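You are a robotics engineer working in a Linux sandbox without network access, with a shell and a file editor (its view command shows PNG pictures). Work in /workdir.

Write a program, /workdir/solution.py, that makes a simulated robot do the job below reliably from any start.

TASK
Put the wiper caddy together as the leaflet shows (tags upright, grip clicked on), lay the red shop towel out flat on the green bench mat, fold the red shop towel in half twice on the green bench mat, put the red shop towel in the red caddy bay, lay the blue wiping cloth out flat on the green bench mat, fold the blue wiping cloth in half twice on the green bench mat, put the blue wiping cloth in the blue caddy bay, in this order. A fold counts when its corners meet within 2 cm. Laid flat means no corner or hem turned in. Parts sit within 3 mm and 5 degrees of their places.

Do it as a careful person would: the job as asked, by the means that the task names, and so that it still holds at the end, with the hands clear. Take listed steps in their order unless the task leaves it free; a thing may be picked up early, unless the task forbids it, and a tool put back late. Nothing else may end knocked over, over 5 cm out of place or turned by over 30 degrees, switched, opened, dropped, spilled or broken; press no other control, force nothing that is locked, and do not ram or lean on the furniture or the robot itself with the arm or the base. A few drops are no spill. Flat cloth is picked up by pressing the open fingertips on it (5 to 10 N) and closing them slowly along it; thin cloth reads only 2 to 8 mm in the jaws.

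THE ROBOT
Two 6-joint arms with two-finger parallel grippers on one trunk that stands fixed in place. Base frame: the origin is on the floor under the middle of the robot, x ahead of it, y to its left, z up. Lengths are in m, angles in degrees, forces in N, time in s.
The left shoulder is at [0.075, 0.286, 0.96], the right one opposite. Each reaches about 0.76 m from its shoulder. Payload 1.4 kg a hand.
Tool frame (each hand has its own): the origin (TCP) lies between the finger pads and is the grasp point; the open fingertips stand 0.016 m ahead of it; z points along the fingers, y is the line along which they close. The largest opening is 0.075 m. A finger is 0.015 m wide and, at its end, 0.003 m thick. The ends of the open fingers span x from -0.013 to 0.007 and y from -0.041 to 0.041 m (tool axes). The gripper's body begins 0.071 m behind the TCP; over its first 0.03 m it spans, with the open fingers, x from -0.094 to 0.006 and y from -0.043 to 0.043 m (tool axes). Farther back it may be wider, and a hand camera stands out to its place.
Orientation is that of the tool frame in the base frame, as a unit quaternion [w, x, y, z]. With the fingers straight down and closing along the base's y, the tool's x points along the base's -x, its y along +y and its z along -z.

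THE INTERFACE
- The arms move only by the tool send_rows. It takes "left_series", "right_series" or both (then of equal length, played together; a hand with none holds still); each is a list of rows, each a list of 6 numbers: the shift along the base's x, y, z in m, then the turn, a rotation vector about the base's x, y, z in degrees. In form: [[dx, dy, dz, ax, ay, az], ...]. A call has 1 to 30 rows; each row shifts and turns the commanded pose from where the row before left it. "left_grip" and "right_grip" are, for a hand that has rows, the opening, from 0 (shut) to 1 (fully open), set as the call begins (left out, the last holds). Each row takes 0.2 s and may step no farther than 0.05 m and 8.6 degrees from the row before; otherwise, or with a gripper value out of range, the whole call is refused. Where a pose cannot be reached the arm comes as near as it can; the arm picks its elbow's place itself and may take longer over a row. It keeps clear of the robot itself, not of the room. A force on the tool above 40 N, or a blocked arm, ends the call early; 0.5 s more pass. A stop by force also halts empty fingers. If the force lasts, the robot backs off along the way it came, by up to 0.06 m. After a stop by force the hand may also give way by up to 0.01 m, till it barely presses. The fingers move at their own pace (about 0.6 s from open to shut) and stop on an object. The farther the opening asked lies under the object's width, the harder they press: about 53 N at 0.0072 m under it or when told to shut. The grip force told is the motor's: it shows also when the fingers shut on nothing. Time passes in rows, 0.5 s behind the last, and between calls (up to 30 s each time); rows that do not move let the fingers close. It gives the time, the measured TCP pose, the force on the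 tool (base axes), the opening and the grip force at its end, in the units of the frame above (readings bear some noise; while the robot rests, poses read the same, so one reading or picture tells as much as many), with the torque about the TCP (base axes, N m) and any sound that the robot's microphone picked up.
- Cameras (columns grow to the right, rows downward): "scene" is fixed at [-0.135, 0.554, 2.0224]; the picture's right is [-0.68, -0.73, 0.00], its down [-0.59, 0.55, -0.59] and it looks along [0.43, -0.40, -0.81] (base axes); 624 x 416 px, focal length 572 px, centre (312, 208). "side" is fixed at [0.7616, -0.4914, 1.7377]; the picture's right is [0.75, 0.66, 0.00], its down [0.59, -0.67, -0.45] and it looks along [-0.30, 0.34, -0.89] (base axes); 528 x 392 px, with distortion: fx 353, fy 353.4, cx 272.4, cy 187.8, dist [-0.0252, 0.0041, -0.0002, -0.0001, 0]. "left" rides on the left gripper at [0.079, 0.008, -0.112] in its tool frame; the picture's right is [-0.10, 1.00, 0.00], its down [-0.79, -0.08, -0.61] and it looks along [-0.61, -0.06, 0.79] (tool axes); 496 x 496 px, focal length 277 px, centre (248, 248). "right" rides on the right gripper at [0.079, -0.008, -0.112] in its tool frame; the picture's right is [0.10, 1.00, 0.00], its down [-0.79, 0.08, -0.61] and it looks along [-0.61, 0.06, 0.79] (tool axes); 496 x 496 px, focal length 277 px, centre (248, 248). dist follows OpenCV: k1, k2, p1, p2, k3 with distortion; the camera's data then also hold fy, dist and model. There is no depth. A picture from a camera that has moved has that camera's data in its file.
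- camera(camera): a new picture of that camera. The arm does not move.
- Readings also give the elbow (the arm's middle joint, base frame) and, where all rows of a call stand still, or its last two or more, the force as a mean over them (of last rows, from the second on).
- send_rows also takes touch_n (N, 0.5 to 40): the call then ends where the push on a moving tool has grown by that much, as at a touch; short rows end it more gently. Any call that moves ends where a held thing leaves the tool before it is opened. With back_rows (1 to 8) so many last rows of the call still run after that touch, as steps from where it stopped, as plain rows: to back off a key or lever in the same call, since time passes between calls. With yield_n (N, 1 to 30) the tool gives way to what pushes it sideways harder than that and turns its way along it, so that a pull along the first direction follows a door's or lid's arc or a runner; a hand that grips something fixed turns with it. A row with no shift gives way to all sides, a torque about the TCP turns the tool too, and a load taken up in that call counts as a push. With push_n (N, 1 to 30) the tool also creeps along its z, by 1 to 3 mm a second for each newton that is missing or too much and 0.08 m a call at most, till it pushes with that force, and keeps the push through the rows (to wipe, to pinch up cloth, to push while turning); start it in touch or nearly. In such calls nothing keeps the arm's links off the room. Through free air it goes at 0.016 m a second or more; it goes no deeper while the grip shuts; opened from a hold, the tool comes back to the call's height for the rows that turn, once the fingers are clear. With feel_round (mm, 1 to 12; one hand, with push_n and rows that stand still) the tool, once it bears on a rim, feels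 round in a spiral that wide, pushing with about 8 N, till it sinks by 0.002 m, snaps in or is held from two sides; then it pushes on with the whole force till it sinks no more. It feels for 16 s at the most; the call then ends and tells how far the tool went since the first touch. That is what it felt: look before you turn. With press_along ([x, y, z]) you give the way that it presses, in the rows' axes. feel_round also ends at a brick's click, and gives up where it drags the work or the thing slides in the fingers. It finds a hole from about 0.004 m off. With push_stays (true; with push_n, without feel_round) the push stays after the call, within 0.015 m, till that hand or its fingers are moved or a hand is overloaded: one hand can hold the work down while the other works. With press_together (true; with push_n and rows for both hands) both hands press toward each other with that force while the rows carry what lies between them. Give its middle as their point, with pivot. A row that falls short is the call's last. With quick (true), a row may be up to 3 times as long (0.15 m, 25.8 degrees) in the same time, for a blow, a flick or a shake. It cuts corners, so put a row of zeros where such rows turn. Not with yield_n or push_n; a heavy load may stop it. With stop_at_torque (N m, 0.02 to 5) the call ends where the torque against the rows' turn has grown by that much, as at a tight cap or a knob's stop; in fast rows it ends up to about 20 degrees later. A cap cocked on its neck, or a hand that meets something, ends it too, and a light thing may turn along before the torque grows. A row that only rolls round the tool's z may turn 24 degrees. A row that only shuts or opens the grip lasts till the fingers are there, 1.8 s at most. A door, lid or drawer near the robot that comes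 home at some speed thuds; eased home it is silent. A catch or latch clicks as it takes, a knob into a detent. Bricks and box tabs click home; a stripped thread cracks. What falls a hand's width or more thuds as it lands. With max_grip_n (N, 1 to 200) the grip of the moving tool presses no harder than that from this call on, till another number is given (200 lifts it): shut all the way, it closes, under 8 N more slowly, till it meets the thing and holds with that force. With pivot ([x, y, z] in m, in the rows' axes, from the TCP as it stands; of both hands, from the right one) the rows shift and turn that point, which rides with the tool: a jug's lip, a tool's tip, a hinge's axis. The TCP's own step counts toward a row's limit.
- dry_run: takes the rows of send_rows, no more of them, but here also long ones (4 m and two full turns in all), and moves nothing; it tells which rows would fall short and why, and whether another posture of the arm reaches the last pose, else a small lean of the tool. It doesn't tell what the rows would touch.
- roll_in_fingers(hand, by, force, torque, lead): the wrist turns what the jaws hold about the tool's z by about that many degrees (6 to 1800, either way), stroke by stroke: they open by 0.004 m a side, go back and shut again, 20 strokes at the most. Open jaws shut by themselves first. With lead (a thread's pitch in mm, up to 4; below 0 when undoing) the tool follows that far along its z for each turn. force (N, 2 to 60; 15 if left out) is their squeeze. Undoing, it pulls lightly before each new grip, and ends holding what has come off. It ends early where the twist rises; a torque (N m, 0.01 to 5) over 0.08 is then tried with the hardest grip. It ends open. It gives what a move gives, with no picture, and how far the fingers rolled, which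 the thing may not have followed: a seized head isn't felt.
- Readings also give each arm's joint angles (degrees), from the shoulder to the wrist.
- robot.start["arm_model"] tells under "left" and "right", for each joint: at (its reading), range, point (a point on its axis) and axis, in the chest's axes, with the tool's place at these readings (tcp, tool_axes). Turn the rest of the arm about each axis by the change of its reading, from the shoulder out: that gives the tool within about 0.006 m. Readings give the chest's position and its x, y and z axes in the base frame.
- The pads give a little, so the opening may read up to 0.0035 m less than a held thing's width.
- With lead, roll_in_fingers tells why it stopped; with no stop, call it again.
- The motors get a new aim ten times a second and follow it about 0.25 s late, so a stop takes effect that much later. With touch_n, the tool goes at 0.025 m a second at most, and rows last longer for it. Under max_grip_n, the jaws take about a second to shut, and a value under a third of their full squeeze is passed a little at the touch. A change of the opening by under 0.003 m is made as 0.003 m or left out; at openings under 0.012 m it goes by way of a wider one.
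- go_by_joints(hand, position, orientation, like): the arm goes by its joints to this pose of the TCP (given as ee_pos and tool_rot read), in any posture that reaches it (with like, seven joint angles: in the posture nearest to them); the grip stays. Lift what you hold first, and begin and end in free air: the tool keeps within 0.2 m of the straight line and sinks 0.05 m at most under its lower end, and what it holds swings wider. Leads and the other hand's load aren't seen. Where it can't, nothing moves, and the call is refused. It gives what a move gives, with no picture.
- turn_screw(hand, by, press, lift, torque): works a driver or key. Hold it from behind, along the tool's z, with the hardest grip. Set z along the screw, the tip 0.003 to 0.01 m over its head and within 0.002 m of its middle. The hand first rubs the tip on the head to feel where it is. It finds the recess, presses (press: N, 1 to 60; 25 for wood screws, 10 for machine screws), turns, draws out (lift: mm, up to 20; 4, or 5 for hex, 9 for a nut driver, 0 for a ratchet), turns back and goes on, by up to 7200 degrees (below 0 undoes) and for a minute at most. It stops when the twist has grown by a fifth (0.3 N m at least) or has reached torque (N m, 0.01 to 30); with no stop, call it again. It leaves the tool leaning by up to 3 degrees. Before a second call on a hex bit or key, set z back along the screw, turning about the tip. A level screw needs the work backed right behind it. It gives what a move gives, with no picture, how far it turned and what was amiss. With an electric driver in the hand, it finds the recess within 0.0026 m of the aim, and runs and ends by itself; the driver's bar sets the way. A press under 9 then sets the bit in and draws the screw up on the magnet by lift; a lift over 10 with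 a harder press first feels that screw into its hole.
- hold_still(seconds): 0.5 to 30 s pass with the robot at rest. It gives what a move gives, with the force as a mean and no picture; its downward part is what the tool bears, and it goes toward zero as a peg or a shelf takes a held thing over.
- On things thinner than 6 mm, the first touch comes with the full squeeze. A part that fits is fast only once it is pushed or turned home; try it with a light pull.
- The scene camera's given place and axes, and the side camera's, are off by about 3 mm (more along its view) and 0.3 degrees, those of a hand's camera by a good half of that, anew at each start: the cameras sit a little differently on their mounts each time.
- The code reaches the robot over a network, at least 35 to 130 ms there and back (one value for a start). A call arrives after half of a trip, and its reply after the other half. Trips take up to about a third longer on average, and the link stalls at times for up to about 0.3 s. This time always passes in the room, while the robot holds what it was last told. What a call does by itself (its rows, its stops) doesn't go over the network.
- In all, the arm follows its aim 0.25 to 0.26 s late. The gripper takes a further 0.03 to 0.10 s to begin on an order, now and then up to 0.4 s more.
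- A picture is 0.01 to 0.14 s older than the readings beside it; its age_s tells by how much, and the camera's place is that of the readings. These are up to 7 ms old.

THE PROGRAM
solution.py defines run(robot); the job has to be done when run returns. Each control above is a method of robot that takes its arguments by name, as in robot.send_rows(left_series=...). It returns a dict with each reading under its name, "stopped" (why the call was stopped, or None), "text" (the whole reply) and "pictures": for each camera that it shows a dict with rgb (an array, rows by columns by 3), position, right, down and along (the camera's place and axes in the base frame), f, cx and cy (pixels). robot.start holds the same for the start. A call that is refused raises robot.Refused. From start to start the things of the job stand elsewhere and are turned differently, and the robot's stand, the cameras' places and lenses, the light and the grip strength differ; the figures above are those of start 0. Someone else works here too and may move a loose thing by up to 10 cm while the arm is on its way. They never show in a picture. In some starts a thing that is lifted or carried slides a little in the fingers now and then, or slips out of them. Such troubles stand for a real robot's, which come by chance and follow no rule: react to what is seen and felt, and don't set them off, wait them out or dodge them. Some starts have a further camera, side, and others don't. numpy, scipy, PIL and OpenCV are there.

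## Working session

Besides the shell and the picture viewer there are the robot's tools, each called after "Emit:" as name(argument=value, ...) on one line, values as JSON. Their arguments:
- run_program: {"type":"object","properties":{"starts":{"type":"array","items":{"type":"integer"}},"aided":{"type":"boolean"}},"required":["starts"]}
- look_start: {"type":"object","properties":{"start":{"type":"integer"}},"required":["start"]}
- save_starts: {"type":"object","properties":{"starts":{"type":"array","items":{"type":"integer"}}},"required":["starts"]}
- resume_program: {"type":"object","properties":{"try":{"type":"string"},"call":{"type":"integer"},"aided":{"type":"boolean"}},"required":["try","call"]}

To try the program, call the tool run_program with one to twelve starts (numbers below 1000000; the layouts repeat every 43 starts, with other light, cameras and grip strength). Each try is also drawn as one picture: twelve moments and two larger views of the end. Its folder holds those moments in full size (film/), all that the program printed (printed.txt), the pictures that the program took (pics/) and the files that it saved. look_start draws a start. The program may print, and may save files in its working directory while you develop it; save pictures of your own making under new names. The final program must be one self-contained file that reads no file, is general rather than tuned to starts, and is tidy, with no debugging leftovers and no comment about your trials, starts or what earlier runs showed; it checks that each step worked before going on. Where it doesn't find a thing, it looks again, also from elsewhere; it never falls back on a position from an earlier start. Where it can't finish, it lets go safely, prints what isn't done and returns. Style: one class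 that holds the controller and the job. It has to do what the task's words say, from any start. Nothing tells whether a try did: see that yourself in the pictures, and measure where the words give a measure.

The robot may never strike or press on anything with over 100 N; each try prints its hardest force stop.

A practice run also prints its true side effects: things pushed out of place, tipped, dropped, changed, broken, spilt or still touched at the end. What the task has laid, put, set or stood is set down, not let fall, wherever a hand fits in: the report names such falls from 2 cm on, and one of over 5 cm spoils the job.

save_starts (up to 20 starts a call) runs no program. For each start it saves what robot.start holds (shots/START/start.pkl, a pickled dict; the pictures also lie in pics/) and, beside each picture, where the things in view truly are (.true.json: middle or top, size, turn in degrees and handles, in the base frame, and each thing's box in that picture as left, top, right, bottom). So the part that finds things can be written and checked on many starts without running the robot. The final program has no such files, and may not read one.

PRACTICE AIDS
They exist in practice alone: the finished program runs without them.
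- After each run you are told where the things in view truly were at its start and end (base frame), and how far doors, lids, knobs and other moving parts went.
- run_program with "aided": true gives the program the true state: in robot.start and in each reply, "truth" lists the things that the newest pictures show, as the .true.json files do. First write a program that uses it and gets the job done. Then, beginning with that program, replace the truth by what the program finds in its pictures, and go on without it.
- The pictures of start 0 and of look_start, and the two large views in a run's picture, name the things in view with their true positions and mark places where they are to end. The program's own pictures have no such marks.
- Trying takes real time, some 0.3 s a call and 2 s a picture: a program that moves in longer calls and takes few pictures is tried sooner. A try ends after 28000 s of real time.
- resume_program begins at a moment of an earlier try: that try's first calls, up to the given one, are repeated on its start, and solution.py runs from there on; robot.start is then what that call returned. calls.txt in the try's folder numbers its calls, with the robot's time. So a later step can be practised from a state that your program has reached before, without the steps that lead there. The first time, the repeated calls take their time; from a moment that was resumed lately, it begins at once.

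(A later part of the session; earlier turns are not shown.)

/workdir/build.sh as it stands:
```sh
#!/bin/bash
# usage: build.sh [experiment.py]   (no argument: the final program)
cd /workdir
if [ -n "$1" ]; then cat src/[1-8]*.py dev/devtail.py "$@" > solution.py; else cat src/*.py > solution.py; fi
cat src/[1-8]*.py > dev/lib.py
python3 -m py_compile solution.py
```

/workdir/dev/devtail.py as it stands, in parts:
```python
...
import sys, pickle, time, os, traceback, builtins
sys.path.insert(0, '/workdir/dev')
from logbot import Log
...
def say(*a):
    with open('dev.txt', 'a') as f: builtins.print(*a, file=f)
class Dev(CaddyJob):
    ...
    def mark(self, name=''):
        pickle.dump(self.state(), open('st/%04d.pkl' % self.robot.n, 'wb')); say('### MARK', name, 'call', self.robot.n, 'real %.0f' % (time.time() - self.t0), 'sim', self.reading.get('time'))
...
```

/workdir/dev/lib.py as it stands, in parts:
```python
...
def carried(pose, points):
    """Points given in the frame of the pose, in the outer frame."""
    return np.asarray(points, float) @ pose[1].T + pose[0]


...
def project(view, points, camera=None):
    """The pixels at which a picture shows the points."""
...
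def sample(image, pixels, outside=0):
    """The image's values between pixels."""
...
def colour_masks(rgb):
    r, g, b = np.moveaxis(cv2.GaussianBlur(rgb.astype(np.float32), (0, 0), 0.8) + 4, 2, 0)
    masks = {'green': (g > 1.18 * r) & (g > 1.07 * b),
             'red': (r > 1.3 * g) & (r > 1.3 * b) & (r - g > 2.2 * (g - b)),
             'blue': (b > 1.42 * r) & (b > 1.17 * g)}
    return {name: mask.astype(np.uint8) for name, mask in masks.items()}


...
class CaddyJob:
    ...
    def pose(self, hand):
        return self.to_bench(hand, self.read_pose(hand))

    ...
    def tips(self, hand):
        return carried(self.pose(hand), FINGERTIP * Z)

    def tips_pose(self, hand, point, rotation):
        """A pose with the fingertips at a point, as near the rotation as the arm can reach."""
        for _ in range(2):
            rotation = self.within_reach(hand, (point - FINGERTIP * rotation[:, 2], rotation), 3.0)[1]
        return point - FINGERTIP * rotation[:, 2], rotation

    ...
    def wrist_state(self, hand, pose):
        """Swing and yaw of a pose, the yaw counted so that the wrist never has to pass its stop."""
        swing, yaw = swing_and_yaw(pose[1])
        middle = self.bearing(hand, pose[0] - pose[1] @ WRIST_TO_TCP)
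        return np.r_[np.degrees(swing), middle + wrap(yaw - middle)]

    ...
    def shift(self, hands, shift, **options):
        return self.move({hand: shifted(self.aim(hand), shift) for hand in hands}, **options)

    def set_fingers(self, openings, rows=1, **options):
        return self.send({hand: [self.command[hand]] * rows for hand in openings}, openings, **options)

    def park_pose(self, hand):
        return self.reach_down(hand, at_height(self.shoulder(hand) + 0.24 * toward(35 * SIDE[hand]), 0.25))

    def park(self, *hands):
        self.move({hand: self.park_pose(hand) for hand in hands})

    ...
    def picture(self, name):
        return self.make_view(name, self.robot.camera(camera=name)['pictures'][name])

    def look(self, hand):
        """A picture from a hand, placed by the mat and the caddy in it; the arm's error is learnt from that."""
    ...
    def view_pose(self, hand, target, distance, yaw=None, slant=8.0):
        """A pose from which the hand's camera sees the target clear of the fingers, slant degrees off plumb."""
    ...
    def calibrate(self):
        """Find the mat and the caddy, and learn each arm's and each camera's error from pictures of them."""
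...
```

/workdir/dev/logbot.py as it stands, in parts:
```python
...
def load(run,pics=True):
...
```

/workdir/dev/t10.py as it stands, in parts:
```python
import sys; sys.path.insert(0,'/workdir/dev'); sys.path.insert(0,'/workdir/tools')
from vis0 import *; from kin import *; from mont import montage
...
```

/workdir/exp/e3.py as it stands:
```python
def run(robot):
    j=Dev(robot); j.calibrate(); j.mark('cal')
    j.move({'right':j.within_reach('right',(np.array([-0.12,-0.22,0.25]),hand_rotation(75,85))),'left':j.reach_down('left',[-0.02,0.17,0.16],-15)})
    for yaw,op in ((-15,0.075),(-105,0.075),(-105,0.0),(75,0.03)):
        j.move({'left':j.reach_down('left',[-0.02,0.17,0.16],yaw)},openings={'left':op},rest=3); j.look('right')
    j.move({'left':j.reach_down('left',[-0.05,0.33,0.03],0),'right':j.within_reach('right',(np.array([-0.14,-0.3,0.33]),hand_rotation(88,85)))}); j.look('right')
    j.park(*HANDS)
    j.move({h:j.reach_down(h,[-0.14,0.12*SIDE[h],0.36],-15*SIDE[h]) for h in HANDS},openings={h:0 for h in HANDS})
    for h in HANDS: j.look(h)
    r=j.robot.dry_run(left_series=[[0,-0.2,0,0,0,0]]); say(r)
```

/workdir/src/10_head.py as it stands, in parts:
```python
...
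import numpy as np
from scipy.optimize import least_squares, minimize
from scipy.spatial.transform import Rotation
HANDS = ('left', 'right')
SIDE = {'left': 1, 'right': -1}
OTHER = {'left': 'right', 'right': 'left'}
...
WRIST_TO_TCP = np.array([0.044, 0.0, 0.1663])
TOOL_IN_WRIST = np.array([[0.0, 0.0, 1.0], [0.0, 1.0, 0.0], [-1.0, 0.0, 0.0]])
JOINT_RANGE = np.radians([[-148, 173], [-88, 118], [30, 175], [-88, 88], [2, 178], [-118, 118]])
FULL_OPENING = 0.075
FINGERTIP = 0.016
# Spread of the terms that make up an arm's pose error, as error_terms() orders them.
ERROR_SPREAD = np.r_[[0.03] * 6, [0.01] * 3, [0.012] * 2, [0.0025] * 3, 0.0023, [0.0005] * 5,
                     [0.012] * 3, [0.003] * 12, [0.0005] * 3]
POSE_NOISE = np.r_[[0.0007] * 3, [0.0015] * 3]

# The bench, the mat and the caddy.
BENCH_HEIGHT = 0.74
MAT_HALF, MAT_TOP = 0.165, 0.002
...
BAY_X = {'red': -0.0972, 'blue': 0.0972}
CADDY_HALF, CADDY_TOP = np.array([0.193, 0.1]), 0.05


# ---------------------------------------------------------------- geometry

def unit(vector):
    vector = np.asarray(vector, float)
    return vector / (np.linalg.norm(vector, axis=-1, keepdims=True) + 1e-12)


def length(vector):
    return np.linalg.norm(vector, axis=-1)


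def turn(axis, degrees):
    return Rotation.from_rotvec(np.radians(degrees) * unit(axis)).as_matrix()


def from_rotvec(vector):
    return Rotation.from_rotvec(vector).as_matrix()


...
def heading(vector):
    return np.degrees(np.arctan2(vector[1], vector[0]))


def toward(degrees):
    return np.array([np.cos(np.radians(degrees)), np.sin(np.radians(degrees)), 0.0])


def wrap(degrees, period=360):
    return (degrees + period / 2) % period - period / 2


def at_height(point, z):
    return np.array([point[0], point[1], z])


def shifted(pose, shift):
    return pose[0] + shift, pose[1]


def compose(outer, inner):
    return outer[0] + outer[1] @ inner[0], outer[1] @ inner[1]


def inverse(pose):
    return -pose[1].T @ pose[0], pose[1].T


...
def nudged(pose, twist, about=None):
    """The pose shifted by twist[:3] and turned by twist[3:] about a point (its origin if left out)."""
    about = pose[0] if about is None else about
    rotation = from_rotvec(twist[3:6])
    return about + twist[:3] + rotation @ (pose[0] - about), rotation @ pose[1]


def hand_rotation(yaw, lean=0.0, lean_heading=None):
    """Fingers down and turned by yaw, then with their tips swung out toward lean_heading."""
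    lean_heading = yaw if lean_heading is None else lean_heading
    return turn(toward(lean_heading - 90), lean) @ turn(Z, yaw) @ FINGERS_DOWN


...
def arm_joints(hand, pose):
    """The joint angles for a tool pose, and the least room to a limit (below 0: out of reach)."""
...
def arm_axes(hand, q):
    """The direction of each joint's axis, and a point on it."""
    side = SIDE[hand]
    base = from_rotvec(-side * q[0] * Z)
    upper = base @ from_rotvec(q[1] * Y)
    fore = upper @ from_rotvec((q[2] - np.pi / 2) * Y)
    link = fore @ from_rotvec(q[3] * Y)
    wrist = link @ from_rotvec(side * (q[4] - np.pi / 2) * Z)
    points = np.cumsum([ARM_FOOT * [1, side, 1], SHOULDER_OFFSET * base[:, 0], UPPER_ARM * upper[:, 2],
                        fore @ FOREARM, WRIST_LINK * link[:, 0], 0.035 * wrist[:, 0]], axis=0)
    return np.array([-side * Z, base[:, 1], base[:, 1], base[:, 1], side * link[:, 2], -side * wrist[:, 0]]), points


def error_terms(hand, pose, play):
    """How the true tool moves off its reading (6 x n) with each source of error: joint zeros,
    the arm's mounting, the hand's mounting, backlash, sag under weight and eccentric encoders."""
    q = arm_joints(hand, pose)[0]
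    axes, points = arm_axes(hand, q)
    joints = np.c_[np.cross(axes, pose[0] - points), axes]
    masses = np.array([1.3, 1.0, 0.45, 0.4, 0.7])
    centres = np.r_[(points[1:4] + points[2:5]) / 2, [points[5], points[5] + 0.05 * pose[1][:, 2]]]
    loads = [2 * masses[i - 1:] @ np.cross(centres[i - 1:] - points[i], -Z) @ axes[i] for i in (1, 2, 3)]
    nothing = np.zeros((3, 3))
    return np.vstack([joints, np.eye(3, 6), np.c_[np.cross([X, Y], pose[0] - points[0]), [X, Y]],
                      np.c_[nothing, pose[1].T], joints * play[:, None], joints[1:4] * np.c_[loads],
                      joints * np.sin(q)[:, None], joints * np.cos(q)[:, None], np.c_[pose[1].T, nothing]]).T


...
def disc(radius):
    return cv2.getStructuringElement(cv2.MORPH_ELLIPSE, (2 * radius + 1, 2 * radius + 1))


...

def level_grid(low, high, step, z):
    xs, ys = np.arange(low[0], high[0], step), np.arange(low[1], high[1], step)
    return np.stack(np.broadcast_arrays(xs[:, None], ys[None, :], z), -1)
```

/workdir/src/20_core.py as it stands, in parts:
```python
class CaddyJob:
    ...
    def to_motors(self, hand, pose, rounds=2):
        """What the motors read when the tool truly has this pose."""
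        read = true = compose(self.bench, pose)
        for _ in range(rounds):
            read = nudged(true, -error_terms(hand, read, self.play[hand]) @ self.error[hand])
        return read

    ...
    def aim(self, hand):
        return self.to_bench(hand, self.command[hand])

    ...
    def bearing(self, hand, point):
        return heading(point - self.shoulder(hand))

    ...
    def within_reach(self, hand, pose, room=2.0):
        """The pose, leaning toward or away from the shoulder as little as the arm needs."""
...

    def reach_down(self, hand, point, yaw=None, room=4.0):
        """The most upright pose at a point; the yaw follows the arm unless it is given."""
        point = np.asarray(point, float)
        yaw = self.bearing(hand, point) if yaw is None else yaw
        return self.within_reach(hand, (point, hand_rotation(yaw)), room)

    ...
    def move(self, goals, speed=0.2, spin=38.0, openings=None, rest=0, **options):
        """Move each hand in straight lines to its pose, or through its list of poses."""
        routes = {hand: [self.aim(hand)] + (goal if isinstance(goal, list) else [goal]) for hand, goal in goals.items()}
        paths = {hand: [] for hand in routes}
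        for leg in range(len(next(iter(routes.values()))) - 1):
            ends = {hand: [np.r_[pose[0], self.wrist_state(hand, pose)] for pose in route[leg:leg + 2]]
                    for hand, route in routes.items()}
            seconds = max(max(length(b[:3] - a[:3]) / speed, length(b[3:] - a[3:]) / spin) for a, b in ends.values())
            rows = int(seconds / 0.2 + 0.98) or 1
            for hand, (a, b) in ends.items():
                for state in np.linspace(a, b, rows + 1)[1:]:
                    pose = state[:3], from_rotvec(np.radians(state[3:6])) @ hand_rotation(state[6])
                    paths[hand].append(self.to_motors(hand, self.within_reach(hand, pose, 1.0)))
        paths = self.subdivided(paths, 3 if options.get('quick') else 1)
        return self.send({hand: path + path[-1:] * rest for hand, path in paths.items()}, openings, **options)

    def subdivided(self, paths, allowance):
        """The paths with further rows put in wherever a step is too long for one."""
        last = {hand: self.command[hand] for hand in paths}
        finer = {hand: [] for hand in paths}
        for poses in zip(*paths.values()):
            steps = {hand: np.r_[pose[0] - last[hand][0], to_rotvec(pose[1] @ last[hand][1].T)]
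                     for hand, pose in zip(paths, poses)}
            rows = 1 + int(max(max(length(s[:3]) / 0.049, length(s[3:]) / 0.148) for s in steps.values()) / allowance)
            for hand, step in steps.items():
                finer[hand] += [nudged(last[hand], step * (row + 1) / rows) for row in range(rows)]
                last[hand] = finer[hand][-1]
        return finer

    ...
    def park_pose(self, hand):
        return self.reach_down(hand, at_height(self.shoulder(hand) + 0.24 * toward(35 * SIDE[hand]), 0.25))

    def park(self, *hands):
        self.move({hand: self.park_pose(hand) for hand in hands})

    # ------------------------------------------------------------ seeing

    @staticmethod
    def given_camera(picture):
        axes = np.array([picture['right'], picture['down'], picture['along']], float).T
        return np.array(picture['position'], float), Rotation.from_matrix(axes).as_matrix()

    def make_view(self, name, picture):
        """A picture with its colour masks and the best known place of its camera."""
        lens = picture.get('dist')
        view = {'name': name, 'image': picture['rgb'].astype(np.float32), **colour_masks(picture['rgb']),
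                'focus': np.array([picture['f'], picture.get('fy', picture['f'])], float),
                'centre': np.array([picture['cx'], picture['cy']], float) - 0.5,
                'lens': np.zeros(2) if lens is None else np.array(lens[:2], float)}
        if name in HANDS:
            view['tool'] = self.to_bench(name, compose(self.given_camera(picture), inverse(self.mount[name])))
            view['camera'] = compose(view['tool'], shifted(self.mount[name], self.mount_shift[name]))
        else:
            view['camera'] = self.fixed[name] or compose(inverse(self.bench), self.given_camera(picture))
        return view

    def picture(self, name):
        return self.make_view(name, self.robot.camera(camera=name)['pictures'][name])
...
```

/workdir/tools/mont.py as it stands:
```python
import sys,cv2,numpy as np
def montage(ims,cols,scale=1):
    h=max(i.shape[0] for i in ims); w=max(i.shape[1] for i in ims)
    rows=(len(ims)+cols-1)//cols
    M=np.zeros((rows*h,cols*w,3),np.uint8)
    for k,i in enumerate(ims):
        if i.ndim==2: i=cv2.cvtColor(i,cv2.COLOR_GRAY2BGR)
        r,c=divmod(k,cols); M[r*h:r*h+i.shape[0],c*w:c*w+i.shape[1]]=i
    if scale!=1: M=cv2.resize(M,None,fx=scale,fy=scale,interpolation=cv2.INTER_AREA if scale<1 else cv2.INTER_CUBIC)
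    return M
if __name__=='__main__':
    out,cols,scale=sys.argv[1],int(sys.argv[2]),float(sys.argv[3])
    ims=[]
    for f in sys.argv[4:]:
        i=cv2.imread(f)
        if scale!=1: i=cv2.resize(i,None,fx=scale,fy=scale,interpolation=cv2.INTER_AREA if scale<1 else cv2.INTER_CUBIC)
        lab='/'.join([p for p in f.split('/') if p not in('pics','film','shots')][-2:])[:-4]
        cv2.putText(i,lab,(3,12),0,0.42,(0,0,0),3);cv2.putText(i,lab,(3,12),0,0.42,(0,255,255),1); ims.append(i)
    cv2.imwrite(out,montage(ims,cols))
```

View /workdir/v/a.png

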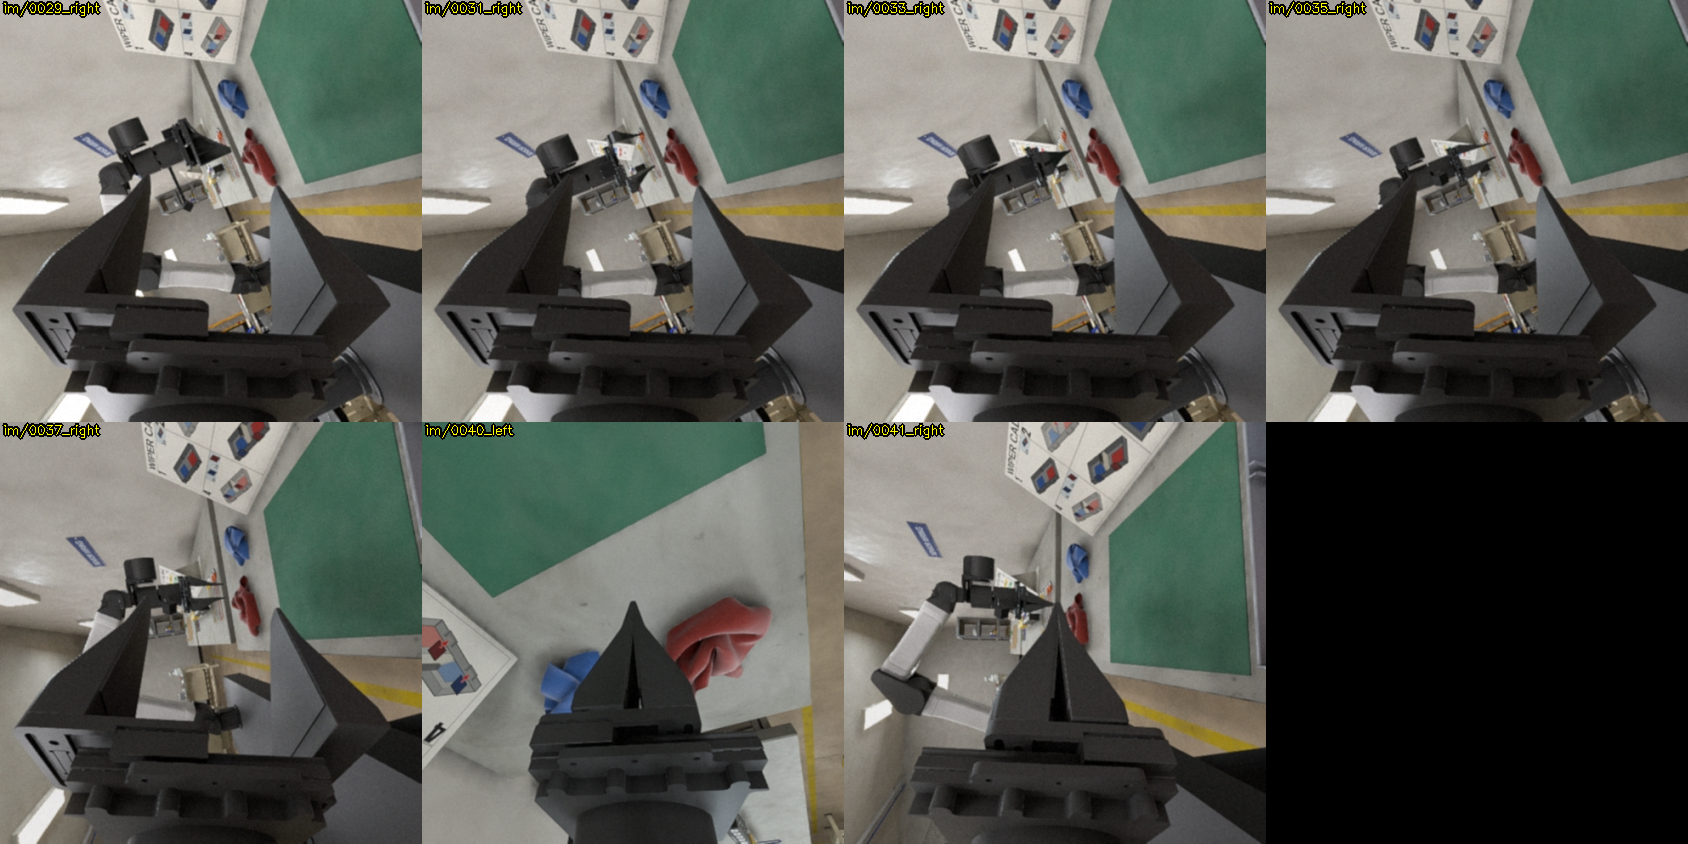

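```bash
cd /workdir && cat > dev/dv.py <<'E'
import sys,pickle,cv2,numpy as np
sys.path.insert(0,'/workdir/dev'); sys.path.insert(0,'/workdir/tools')
from lib import *
from mont import montage
from logbot import load
np.set_printoptions(precision=4,suppress=True,linewidth=200)
def views(run,pics=True):
    out={}
    with open('/workdir/runs/%s/views.pkl'%run,'rb') as f:
        while True:
            try: v=pickle.load(f)
            except Exception: break
            out[v['n']]=v
    for v in out.values(): v['run']=run
    if pics:
        for v in out.values(): fill(v)
    return out
def fill(v):
    rgb=cv2.imread('/workdir/runs/%s/im/%04d_%s.png'%(v['run'],v['n'],v['name']))[...,::-1]
    v['image']=rgb.astype(np.float32); v.update(colour_masks(rgb)); return v
def bgr(im): return np.ascontiguousarray(np.clip(im,0,255).astype(np.uint8)[...,::-1])
def label(i,t,y=12):
    cv2.putText(i,t,(3,y),0,0.42,(0,0,0),3);cv2.putText(i,t,(3,y),0,0.42,(0,255,255),1); return i
E
python3 - <<'E'
import sys; sys.path.insert(0,'/workdir/dev')
from dv import *
V=views('007_start0'); ims=[]
for n,ax,off in ((29,0,-0.03),(31,1,-0.03),(35,1,-0.0)):
    v=V[n]; P=v['hands']['left'][0]
    a=np.arange(-0.16,0.14,0.0005); z=np.arange(-0.30,0.04,0.0005)
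    G=np.zeros((len(z),len(a),3)); G[...,ax]=a[None]; G[...,2]=z[:,None]; G[...,1-ax]=off
    im=bgr(255*(sample(v['image'],project(v,carried(P,G)))/255)**0.6)
    for t in np.arange(-0.15,0.14,0.05): x=int((t+0.16)/0.0005); cv2.line(im,(x,0),(x,999),(0,255,255),1); cv2.putText(im,'%.2f'%t,(x+2,12),0,0.4,(255,0,0))
    for t in np.arange(-0.25,0.04,0.05): x=int((t+0.30)/0.0005); cv2.line(im,(0,x),(999,x),(0,255,255),1); cv2.putText(im,'%.2f'%t,(2,x-2),0,0.4,(255,0,0))
    ims.append(im)
cv2.imwrite('/workdir/v/a.png',montage(ims,3,0.8))
E
```

```text
(no output)
```

View /workdir/v/a.png

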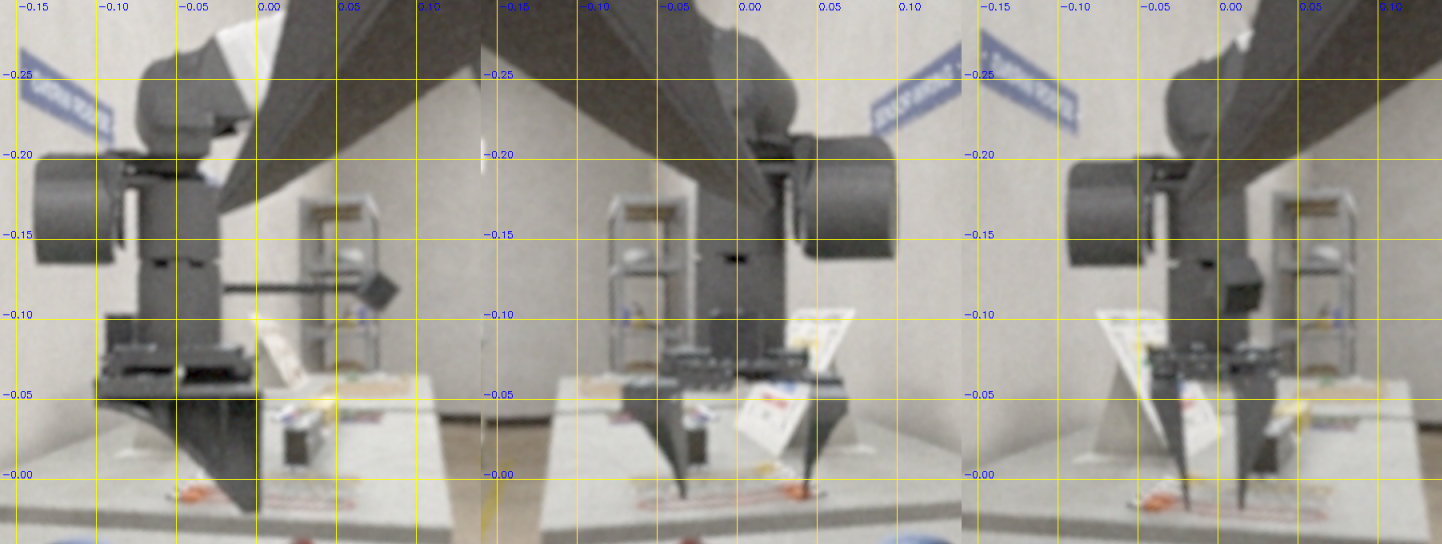

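```bash
cd /workdir && python3 - <<'E'
import re
s=open('src/10_head.py').read()
s=s.replace('''FINGERTIP = 0.016
''','''FINGERTIP = 0.016
# Balls (x, y, z in the tool frame, radius) that cover the fingers, the gripper and its camera.
HAND_BALLS = np.array([[-0.003, 0, 0.0, 0.018], [-0.02, 0, -0.03, 0.03], [-0.02, 0.025, -0.065, 0.03],
                       [-0.02, -0.025, -0.065, 0.03], [-0.072, 0.025, -0.065, 0.03], [-0.072, -0.025, -0.065, 0.03],
                       [-0.048, 0, -0.11, 0.036], [-0.048, 0, -0.16, 0.036], [0.03, 0, -0.118, 0.014],
                       [0.077, 0, -0.118, 0.022]])
''')
s=s.replace('''    """The direction of each joint's axis, and a point on it."""''','''    """The direction of each joint's axis, a point on it, and the tool's pose."""''')
s=s.replace('''    return np.array([-side * Z, base[:, 1], base[:, 1], base[:, 1], side * link[:, 2], -side * wrist[:, 0]]), points
''','''    axes = np.array([-side * Z, base[:, 1], base[:, 1], base[:, 1], side * link[:, 2], -side * wrist[:, 0]])
    tool = wrist @ from_rotvec(-side * q[5] * X) @ TOOL_IN_WRIST
    return axes, points, (points[4] + tool @ WRIST_TO_TCP, tool)


def arm_balls(hand, pose):
    """The centres and radii of balls that cover the hand and then the arm."""
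    axes, points, _ = arm_axes(hand, arm_joints(hand, pose)[0])
    raised = points[2] + 0.05 * unit(np.cross(points[3] - points[2], axes[2]))
    centres = np.vstack([carried(pose, HAND_BALLS[:, :3]), points[4] + 0.066 * SIDE[hand] * axes[4],
                         np.linspace(points[3], raised, 6), np.linspace(points[2], points[1], 5)])
    return centres, np.r_[HAND_BALLS[:, 3], 0.044, [0.04] * 6, [0.05] * 5]
''')
s=s.replace("    axes, points = arm_axes(hand, q)\n    joints","    axes, points, _ = arm_axes(hand, q)\n    joints")
open('src/10_head.py','w').write(s)
E
./build.sh exp/e3.py; python3 - <<'E'
import sys; sys.path.insert(0,'/workdir/dev')
from dv import *
def P(r,h):
    w,x,y,z=r[h+'_tool_rot']; return np.array(r[h+'_ee_pos']),Rotation.from_quat([x,y,z,w]).as_matrix()
for run in ('006_start0','006_start1','006_start19','006_start25'):
    for n,name,kw,r,dt in load('/workdir/runs/'+run,False):
        if 'left_ee_pos' not in r: continue
        (a,ra),(b,rb)=[arm_balls(h,P(r,h)) for h in HANDS]
        D=length(a[:,None]-b[None])-ra[:,None]-rb[None]
        q=arm_joints('left',P(r,'left'))[0]; F=arm_axes('left',q)[2]; assert abs(F[0]-P(r,'left')[0]).max()<1e-6 and abs(F[1]-P(r,'left')[1]).max()<1e-6
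        q=arm_joints('right',P(r,'right'))[0]; F=arm_axes('right',q)[2]; assert abs(F[1]-P(r,'right')[1]).max()<1e-6
        if D.min()<0.03 or 'meet' in r['text']: print(run,n,'%.3f'%D.min(),np.unravel_index(D.argmin(),D.shape),'meet' in r['text'],'leant' in r['text'])
E
```

```text
006_start0 43 -0.010 (np.int64(10), np.int64(10)) True False
006_start0 44 -0.010 (np.int64(10), np.int64(7)) False True
006_start0 47 -0.010 (np.int64(10), np.int64(7)) False False
006_start0 48 -0.008 (np.int64(10), np.int64(7)) False False
006_start0 60 0.027 (np.int64(10), np.int64(10)) False False
006_start0 61 0.029 (np.int64(10), np.int64(10)) False False
006_start0 66 0.019 (np.int64(9), np.int64(9)) False False
006_start0 67 0.018 (np.int64(9), np.int64(9)) False False
006_start0 70 0.018 (np.int64(9), np.int64(9)) False False
006_start0 71 0.022 (np.int64(9), np.int64(9)) False False
006_start0 83 0.027 (np.int64(10), np.int64(10)) False False
006_start0 84 0.027 (np.int64(10), np.int64(10)) False False
006_start1 43 0.010 (np.int64(10), np.int64(10)) False False
006_start1 44 0.011 (np.int64(10), np.int64(10)) False False
006_start1 47 0.009 (np.int64(10), np.int64(10)) False False
006_start1 48 0.011 (np.int64(10), np.int64(10)) False False
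006_start1 60 0.002 (np.int64(10), np.int64(10)) False False
006_start1 61 0.003 (np.int64(10), np.int64(10)) False False
006_start1 62 0.009 (np.int64(10), np.int64(10)) False False
006_start1 66 -0.006 (np.int64(10), np.int64(10)) True False
006_start1 67 -0.008 (np.int64(10), np.int64(10)) False False
006_start1 70 -0.007 (np.int64(10), np.int64(10)) False False
006_start1 71 -0.007 (np.int64(10), np.int64(10)) False False
006_start1 83 0.013 (np.int64(10), np.int64(10)) False False
006_start1 84 0.019 (np.int64(10), np.int64(10)) False False
006_start1 85 0.024 (np.int64(10), np.int64(10)) False False
006_start19 43 -0.018 (np.int64(7), np.int64(10)) True False
006_start19 44 -0.020 (np.int64(7), np.int64(10)) False False
006_start19 47 -0.020 (np.int64(7), np.int64(10)) False False
006_start19 48 -0.020 (np.int64(7), np.int64(10)) False False
006_start19 51 0.026 (np.int64(5), np.int64(4)) False False
006_start19 60 -0.000 (np.int64(10), np.int64(10)) False False
006_start19 61 -0.001 (np.int64(10), np.int64(10)) False False
006_start19 62 0.000 (np.int64(10), np.int64(10)) False False
006_start19 66 -0.018 (np.int64(7), np.int64(10)) True False
006_start19 67 -0.020 (np.int64(7), np.int64(10)) False False
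006_start19 70 -0.021 (np.int64(7), np.int64(10)) False False
006_start19 71 -0.021 (np.int64(7), np.int64(10)) False False
006_start19 74 0.028 (np.int64(5), np.int64(4)) False False
006_start19 83 -0.001 (np.int64(10), np.int64(10)) False False
006_start19 84 -0.001 (np.int64(10), np.int64(10)) False False
006_start19 85 0.000 (np.int64(10), np.int64(10)) False False
006_start25 43 0.002 (np.int64(10), np.int64(9)) False False
006_start25 44 -0.005 (np.int64(10), np.int64(9)) False False
006_start25 47 -0.005 (np.int64(10), np.int64(9)) False False
006_start25 48 0.003 (np.int64(10), np.int64(9)) False False
006_start25 60 0.014 (np.int64(5), np.int64(4)) False False
006_start25 61 0.022 (np.int64(10), np.int64(10)) False False
006_start25 62 0.019 (np.int64(10), np.int64(10)) False False
006_start25 66 -0.002 (np.int64(6), np.int64(9)) False False
006_start25 67 -0.004 (np.int64(6), np.int64(9)) False False
006_start25 70 -0.000 (np.int64(6), np.int64(9)) False False
006_start25 71 -0.003 (np.int64(6), np.int64(9)) False False
006_start25 74 0.028 (np.int64(5), np.int64(4)) False False
006_start25 83 0.007 (np.int64(5), np.int64(4)) False False
006_start25 84 0.023 (np.int64(10), np.int64(10)) False False
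006_start25 85 0.025 (np.int64(10), np.int64(10)) False False
```

```bash
cd /workdir && python3 - <<'E'
s=open('src/10_head.py').read()
s=s.replace('''def turn(axis, degrees):
    return Rotation.from_rotvec(np.radians(degrees) * unit(axis)).as_matrix()


def from_rotvec(vector):
    return Rotation.from_rotvec(vector).as_matrix()
''','''def turn(axis, degrees):
    return from_rotvec(np.radians(degrees) * unit(axis))


def from_rotvec(vector):
    return cv2.Rodrigues(np.asarray(vector, float))[0]
''')
s=s.replace('''def level_grid(''','''def hidden_pixels(view, opening, balls):
    """The part of a picture that the camera's own gripper (if it has one) and the arms' balls may hide."""
    hidden = np.zeros(view['image'].shape[:2], np.uint8)
    for side in (1, -1) if 'tool' in view else ():
        for outline in (FINGER_OUTLINE + [0, opening / 2, 0], BODY_OUTLINE):
            pixels = project(view, carried(view['tool'], outline * [1, side, 1]))
            cv2.fillConvexPoly(hidden, cv2.convexHull(np.clip(pixels, -3000, 3000).astype(np.int32)), 1)
    for centre, radius in balls:
        sight = centre - view['camera'][0]
        if unit(sight) @ view['camera'][1][:, 2] > 0.3:
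            across = unit(np.cross(sight, view['camera'][1][:, 0]))
            rim = [centre + radius * turn(sight, angle) @ across for angle in range(0, 360, 30)]
            cv2.fillConvexPoly(hidden, np.clip(project(view, rim), -3000, 3000).astype(np.int32), 1)
    return cv2.dilate(hidden, disc(4))


def level_grid(''')
s=s.replace('''# Spread of the terms''','''FINGER_OUTLINE = np.array([[0.004, 0, 0.018], [0.004, 0.003, 0.018], [0.003, 0.029, -0.056], [0.003, 0.029, -0.07],
                           [0.003, 0, -0.07], [-0.05, 0, -0.028], [-0.095, 0, -0.045]])
BODY_OUTLINE = np.array([[0.003, 0, -0.052], [0.003, 0.05, -0.052], [0.0, 0.05, -0.11], [0.0, 0, -0.11]])
# Spread of the terms''')
open('src/10_head.py','w').write(s)

s=open('src/20_core.py').read()
s=s.replace('''    def reach_down(self''','''    def balls(self, hand, pose):
        centres, radii = arm_balls(hand, compose(self.bench, pose))
        return carried(inverse(self.bench), centres), radii

    def arm_gap(self, poses):
        """The least distance between the two arms; a hand that is not named stays where it is."""
        (a, a_radii), (b, b_radii) = [self.balls(hand, poses.get(hand) or self.pose(hand)) for hand in HANDS]
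        return (length(a[:, None] - b[None]) - a_radii[:, None] - b_radii[None]).min()

    def clear_of_each_other(self, poses):
        """The poses, leaning back toward their shoulders about the fingertips till the arms are apart."""
        for lean in range(0, 60, 2):
            leaning = {hand: nudged(pose, np.r_[0, 0, 0, np.radians(lean) * toward(self.bearing(hand, pose[0]) - 90)],
                                    carried(pose, FINGERTIP * Z)) for hand, pose in poses.items()}
            if self.arm_gap(leaning) > 0.006:
                return leaning
        return poses

    def reach_down(self''')
s=s.replace('''            short = re.search(r'\\brows? (\\d+)', self.reading['text'])
            for hand, path in poses.items():
                if self.reading['stopped']:
''','''            short = re.search(r'\\brows? (\\d+)', self.reading['text'])
            for hand, path in poses.items():
                if self.reading['stopped'] or hand + ' hand out of reach' in self.reading['text']:
''')
old=s[s.index("            for hand, (a, b) in ends.items():\n                for state"):s.index("        paths = self.subdivided(")]
s=s.replace(old,'''            for row in range(rows):
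                poses = {}
                for hand, (a, b) in ends.items():
                    state = a + (b - a) * (row + 1) / rows
                    rotation = from_rotvec(np.radians(state[3:6])) @ hand_rotation(state[6])
                    poses[hand] = self.within_reach(hand, (state[:3], rotation), 1.0)
                for hand, pose in self.clear_of_each_other(poses).items():
                    paths[hand].append(self.inside_stops(hand, self.to_motors(hand, pose)))
''')
s=s.replace('''    def subdivided(self''','''    @staticmethod
    def inside_stops(hand, pose):
        q, room = arm_joints(hand, pose)
        return pose if room >= 0 else arm_axes(hand, np.clip(q, *JOINT_RANGE.T))[2]

    def move_on(self, goals, **options):
        """A short move that allows for how far each tool now trails its command."""
        return self.move({hand: shifted(goal, self.aim(hand)[0] - self.pose(hand)[0]) for hand, goal in goals.items()},
                         **options)

    def subdivided(self''')
s=s.replace('''            view['camera'] = self.fixed[name] or compose(inverse(self.bench), self.given_camera(picture))
''','''            view['camera'] = self.fixed[name] or compose(inverse(self.bench), self.given_camera(picture))
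        balls = [ball for hand in HANDS if hand != name for ball in zip(*self.balls(hand, self.pose(hand)))]
        view['clear'] = 1 - hidden_pixels(view, self.opening(name) if name in HANDS else 0, balls)
''')
open('src/20_core.py','w').write(s)
E
cat >> dev/dv.py <<'E'
class Off(CaddyJob):
    def __init__(s,v):
        s.bench=v['bench']; s.caddy=v['caddy']; s.v=v
        s.play={h:np.zeros(6) for h in HANDS}; s.error={h:np.zeros(len(ERROR_SPREAD)) for h in HANDS}
    def pose(s,h): return s.v['hands'][h][0]
    def opening(s,h): return s.v['hands'][h][1]
_fill=fill
def fill(v):
    _fill(v); j=Off(v); name=v['name']
    balls=[b for h in HANDS if h!=name for b in zip(*j.balls(h,j.pose(h)))]
    v['clear']=1-hidden_pixels(v,j.opening(name) if name in HANDS else 0,balls); return v
def true(v,name,key='centre'): return np.array(v['truth'][name][key])-np.array(v['truth']['green bench mat']['top'])+MAT_TOP*Z
NAME = {'red': 'red shop towel', 'blue': 'blue wiping cloth'}
E
./build.sh exp/e3.py; python3 - <<'E'
import sys; sys.path.insert(0,'/workdir/dev')
from dv import *
V=views('007_start0',False); W=views('006_start1',False); ims=[]
for v in (V[40],V[41],V[29],V[25],W[46],W[57]):
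    fill(v); im=bgr(v['image']); cv2.drawContours(im,cv2.findContours(1-v['clear'],cv2.RETR_LIST,1)[0],-1,(0,255,255),1); ims.append(im)
cv2.imwrite('/workdir/v/a.png',montage(ims,3,0.7))
E
```

```text
(no output)
```

View /workdir/v/a.png

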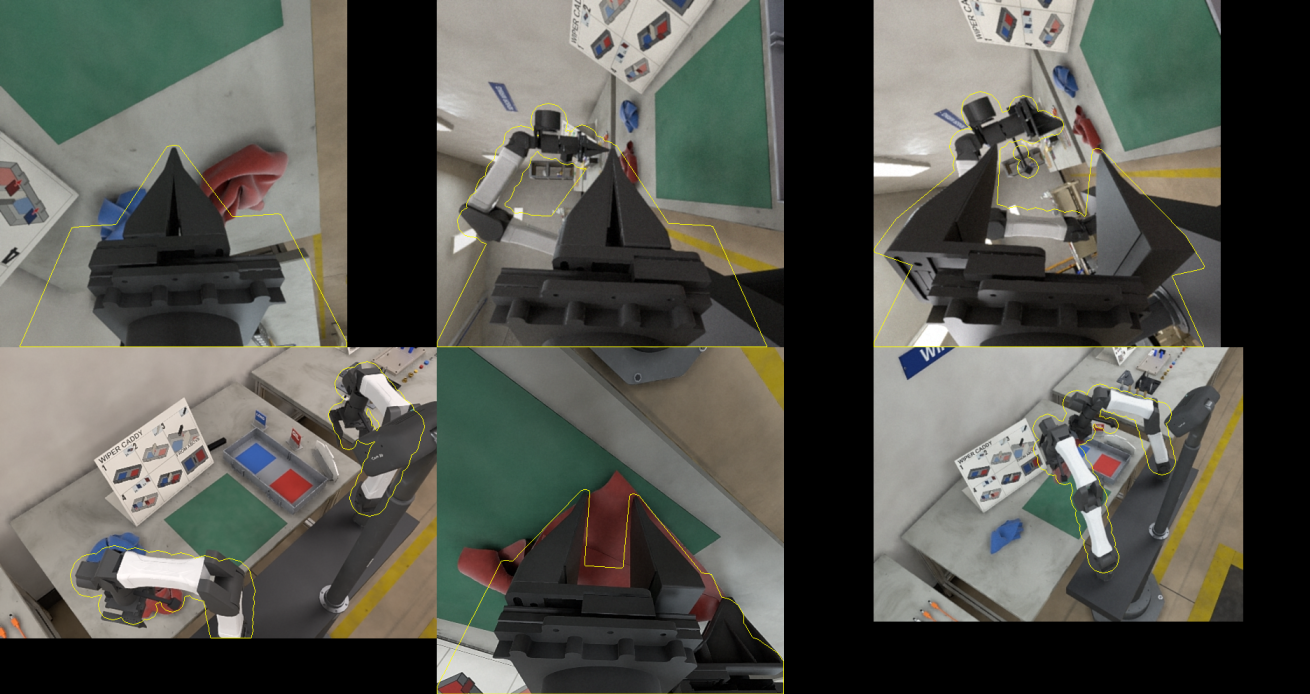

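```bash
cd /workdir && python3 - <<'E'
s=open('src/10_head.py').read()
s=s.replace('''CADDY_HALF, CADDY_TOP = np.array([0.193, 0.1]), 0.05
''','''CADDY_HALF, CADDY_TOP = np.array([0.193, 0.1]), 0.05

# The cloths, and the part of the bench that is mapped to find them.
CLOTH_SIDE = {'red': 0.26, 'blue': 0.26}
CLOTH_TOP = 0.004
MAP_LOW, MAP_HIGH, MAP_STEP = np.array([-0.3, -0.22]), np.array([0.38, 0.6]), 0.0015
''')
s+='''

def cloth_shape(colour, views):
    """A cloth as seen from above: its mask on the bench's map, outline, area, middle and corners,
    and the points of the outline beyond which no view has seen; None if there is no cloth."""
    grid = level_grid(MAP_LOW, MAP_HIGH, MAP_STEP, CLOTH_TOP)
    share, known = np.ones(grid.shape[:2], np.float32), np.zeros(grid.shape[:2], bool)
    for view in views:
        pixels = project(view, grid)
        clear = sample(view['clear'].astype(np.float32), pixels) > 0.99
        share = np.where(clear, np.minimum(share, sample(view[colour].astype(np.float32), pixels)), share)
        known |= clear
    mask = cv2.morphologyEx((known & (share > 0.5)).astype(np.uint8), cv2.MORPH_OPEN, disc(1))
    lines = cv2.findContours(cv2.morphologyEx(mask, cv2.MORPH_CLOSE, disc(2)), cv2.RETR_EXTERNAL, cv2.CHAIN_APPROX_NONE)[0]
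    line = max(lines, key=cv2.contourArea, default=None)
    if line is None or cv2.contourArea(line) * MAP_STEP ** 2 < 0.005:
        return None
    mask = cv2.drawContours(np.zeros_like(mask), [line], -1, 1, -1)
    cells = line[:, 0, ::-1]
    outline = even_loop(MAP_LOW + MAP_STEP * cells)
    return {'colour': colour, 'mask': mask, 'outline': outline, 'area': mask.sum() * MAP_STEP ** 2,
            'middle': grid[mask > 0].mean(0)[:2], 'corners': outline_corners(outline),
            'unseen': (MAP_LOW + MAP_STEP * cells)[cv2.erode(known.astype(np.uint8), disc(2))[tuple(cells.T)] == 0]}


def even_loop(points):
    """A closed line, smoothed, running anticlockwise in steps of one millimetre."""
    points = gaussian_filter1d(points, 1.2, axis=0, mode='wrap')
    if cross(points, np.roll(points, -1, 0)).sum() < 0:
        points = points[::-1]
    points = np.r_[points, points[:1]]
    run = np.r_[0, np.cumsum(length(np.diff(points, axis=0)))]
    return np.stack([np.interp(np.arange(0, run[-1], 0.001), run, axis) for axis in points.T], 1)


def fit_line(points):
    """A point on the best line through the points, and its direction from the first toward the last."""
    middle = points.mean(0)
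    direction = np.linalg.svd(points - middle, full_matrices=False)[2][0]
    return middle, direction * np.sign(direction @ (points[-1] - points[0]))


def outline_corners(outline):
    """The jutting corners of an outline, with the direction of both sides and how far each runs straight."""
    back, ahead = outline - np.roll(outline, 14, 0), np.roll(outline, -14, 0) - outline
    bend = np.degrees(np.arctan2(cross(back, ahead), (back * ahead).sum(1)))
    corners = []
    for index in np.flatnonzero((bend > 28) & (bend == maximum_filter1d(bend, 31, mode='wrap'))):
        sides, runs = [], []
        for way in (-1, 1):
            points = outline[(index + way * np.arange(4, 400)) % len(outline)]
            sides.append(fit_line(points[:28])[1])
            runs.append(next((n for n in range(16, 390, 4)
                              if abs(cross(unit(points[n] - points[0]), points[:n] - points[0])).max() > 0.002 + 2e-5 * n),
                             390) * 0.001)
        corners.append({'index': index, 'point': outline[index], 'sides': sides, 'runs': runs,
                        'inward': unit(sides[0] + sides[1]),
                        'angle': np.degrees(np.arccos(np.clip(sides[0] @ sides[1], -1, 1)))})
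    return corners
'''
s=s.replace('''def turn(axis''','''def cross(a, b):
    return a[..., 0] * b[..., 1] - a[..., 1] * b[..., 0]


def turn(axis''')
s=s.replace("from scipy.optimize","from scipy.ndimage import gaussian_filter1d, maximum_filter1d\nfrom scipy.optimize")
open('src/10_head.py','w').write(s)
E
cat > src/40_cloth.py <<'E'

    # ------------------------------------------------------------ finding and pinching cloth

    def survey(self, colour):
        """The shape of a cloth on the mat, from both hands' cameras."""
        self.move({hand: self.within_reach(hand, (np.array([-0.13, 0.13 * SIDE[hand], 0.33]),
                                                  hand_rotation(-20 * SIDE[hand])), 4.0) for hand in HANDS},
                  openings=dict.fromkeys(HANDS, 0.0))
        return self.whole_cloth(colour, [self.look(hand) for hand in HANDS])

    def whole_cloth(self, colour, views):
        """The cloth's shape, with further looks at whatever part of it the views miss."""
        places = [(-0.08, 0.33), (0.17, 0.33), (0.0, 0.0), (0.05, 0.45), (0.2, 0.1)]
        for _ in range(5):
            cloth = cloth_shape(colour, views)
            if cloth and len(cloth['unseen']) < 4:
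                break
            place = cloth['unseen'][len(cloth['unseen']) // 2] if cloth else places.pop(0)
            if cloth:
                place = place + 0.3 * (cloth['middle'] - place)
            hand = 'left' if place[1] > -0.02 else 'right'
            self.move({hand: self.view_pose(hand, at_height(place, 0), 0.4), OTHER[hand]: self.park_pose(OTHER[hand])})
            views.append(self.look(hand))
        return cloth_shape(colour, views)

    def pinch_options(self, hand, point, yaw, turns):
        """The poses with both fingertips on the bench at a point, best first, each with its cost."""
        options = []
        for off, flip, lean in itertools.product(turns, (0, 180), range(-10, 51, 10)):
            rotation = hand_rotation(yaw + off + flip, lean)
            pose = at_height(point, MAT_TOP) - FINGERTIP * rotation[:, 2], rotation
            room = self.room(hand, pose)
            if room > 3:
                options.append((abs(off) / 15 + (lean / 25) ** 2 + flip / 120 + max(0, 12 - room) / 10, pose))
        return sorted(options, key=lambda option: option[0])

    def pinch_poses(self, spots, turns=(0, -20, 20, -40, 40)):
        """The best poses for the hands' spots (point, yaw) with the arms apart, and their cost."""
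        choices = [self.pinch_options(hand, *spot, turns)[:14] for hand, spot in spots.items()]
        for choice in sorted(itertools.product(*choices), key=lambda c: sum(option[0] for option in c)):
            poses = {hand: option[1] for hand, option in zip(spots, choice)}
            if len(poses) == 1 or self.arm_gap(poses) > 0.012:
                return poses, sum(option[0] for option in choice)
        return None, np.inf

    def holds_cloth(self, hands):
        return all(self.opening(hand) > 0.0005 for hand in hands)

    def pinch(self, poses, width):
        """Press the open fingertips on the cloth and close them; tells whether every hand has caught it."""
        height = max(0.1, min(self.pose(hand)[0][2] for hand in poses) - 0.15)
        self.move({hand: [shifted(pose, height * Z), shifted(pose, 0.05 * Z)] for hand, pose in poses.items()},
                  openings=dict.fromkeys(poses, width))
        self.move_on({hand: shifted(pose, -0.007 * Z) for hand, pose in poses.items()}, speed=0.08)
        self.set_fingers(dict.fromkeys(poses, 0.0))
        self.shift(poses, 0.04 * Z, speed=0.1)
        return self.holds_cloth(poses)

    def let_go(self, hands, width=0.03):
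        self.set_fingers(dict.fromkeys(hands, width))
        self.shift(hands, 0.08 * Z)
E
cat > exp/e4.py <<'E'
def quality(c):
    return np.exp(-((c['angle']-90)/20)**2)*min(1,c['runs'][0]/0.06)*min(1,c['runs'][1]/0.06)+0.35*np.clip((100-c['angle'])/30,0,1)*(1-np.exp(-((c['angle']-90)/20)**2))
def pairs(cloth):
    O=cloth['outline']; L=CLOTH_SIDE[cloth['colour']]; out=[]
    for a,b in itertools.permutations(cloth['corners'],2):
        d=length(b['point']-a['point'])
        if d<0.11: continue
        arc=np.roll(O,-a['index'],0)[:(b['index']-a['index'])%len(O)]
        bulge=(-cross(unit(b['point']-a['point']),arc-a['point'])).max()
        e=np.exp(-bulge/0.025)*((d/L)**2 if d<L+0.012 else 0.15)
        out.append(((0.25+quality(a))*(0.25+quality(b))*(0.15+e),a,b))
    return sorted(out,key=lambda t:-t[0])
def spot(c,other,var):
    u=unit(other['point']-c['point']); n=np.array([-u[1],u[0]]); n=n*np.sign(n@c['inward'])
    if var=='C' or c['angle']<70 or abs(c['inward']@n)<0.45: return c['point']+0.012*c['inward'],heading(u)+wrap(heading(c['inward'])+90-heading(u),180)
    if var=='A': return c['point']+0.018*c['inward']+0.008*n,heading(u)
    if var=='B': return c['point']+0.018*c['inward']-0.007*n,heading(u)
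def spread(j,cloth,var):
    best=None
    for score,a,b in pairs(cloth)[:6]:
        for l,r in ((a,b),(b,a)):
            if abs(wrap(heading(l['point']-r['point'])-90))>105: continue
            P,cost=j.pinch_poses({'left':spot(l,r,var),'right':spot(r,l,var)})
            if P and (best is None or score/(1+0.04*cost)>best[0]): best=(score/(1+0.04*cost),P,l,r,cost)
    if best is None: say('NO PAIR'); return drag(j,cloth)
    _,P,l,r,cost=best
    say('PAIR',best[0],cost,[(c['point'],int(c['angle']),c['runs']) for c in (l,r)])
    pickle.dump((j.robot.n,P),open('plans.pkl','ab'))
    ok=j.pinch(P,0.032)
    for h in HANDS: j.picture(h)
    if not ok:
        say('MISSED'); j.shift(HANDS,-0.025*Z); j.let_go(HANDS); return
    line=j.tips('left')-j.tips('right'); w=length(line); rot=90-heading(line)
    yaws={h:np.clip(j.wrist_state(h,P[h])[3]+wrap(rot),-28*SIDE[h]-98,-28*SIDE[h]+98) for h in HANDS}
    def both(x,z,w): return {h:j.tips_pose(h,np.array([x,SIDE[h]*w/2+max(0,w-0.26)/2,z]),hand_rotation(yaws[h])) for h in HANDS}
    def go(W,**o): return j.move({h:[p[h] for p in W] for h in HANDS},**o)
    go([{h:shifted(j.aim(h),0.08*Z) for h in HANDS},both(0.02,0.34,w-0.01)])
    go([both(0.02,0.34,0.34)],speed=0.025,touch_n=2.5)
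    w=length(j.tips('left')-j.tips('right')); say('WIDTH',w); w-=0.004
    j.picture('scene'); say(j.true(j.nm,'own_corners').tolist())
    go([both(0.15,0.31,w),both(0.13,0.25,w),both(-0.11,0.025,w),both(-0.125,0.003,w)],speed=0.18)
    say('op',[j.opening(h) for h in HANDS])
    j.let_go(HANDS)
def drag(j,cloth):
    h='left'
    for c in sorted(cloth['corners'],key=lambda c:-(length(c['point']-cloth['middle'])+0.06*quality(c))):
        P,cost=j.pinch_poses({h:(c['point']+0.014*c['inward'],heading(c['inward'])+90)},(0,-30,30,-60,60,90))
        if P and cost<5: break
    j.park('right')
    pickle.dump((j.robot.n,P),open('plans.pkl','ab'))
    ok=j.pinch(P,0.032); j.picture(h)
    if not ok: say('MISSED'); return
    j.move({h:[j.reach_down(h,at_height(0.6*cloth['middle']+0.4*c['point'],0.40)),j.reach_down(h,[0.0,-0.13,0.41]),j.reach_down(h,[-0.0,0.16,0.06]),j.reach_down(h,[-0.0,0.20,0.024])]},speed=0.2)
    j.let_go([h],0.04)
def run(robot):
    j=Dev(robot); j.calibrate(); j.set_fingers({'left':0.0}); j.mark('cal')
    s=int(os.getcwd().split('start')[-1]); col=('red','blue')[s%2]; var='ABC'[s//2%3]; j.nm=NAME[col]; say('VAR',col,var)
    cloth=j.whole_cloth(col,[]); drag(j,cloth)
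    for rep in range(7):
        cloth=j.survey(col); say('TOP',j.robot.n,'%.4f'%cloth['area'],j.robot.truth[j.nm]['lies_open'],j.true(j.nm,'own_corners').round(3).tolist())
        pickle.dump((j.robot.n,cloth),open('cloths.pkl','ab'))
        if rep==6 or time.time()-j.t0>1300: break
        spread(j,cloth,var); j.mark('laid')
E
./build.sh exp/e4.py
```

```text
(no output)
```

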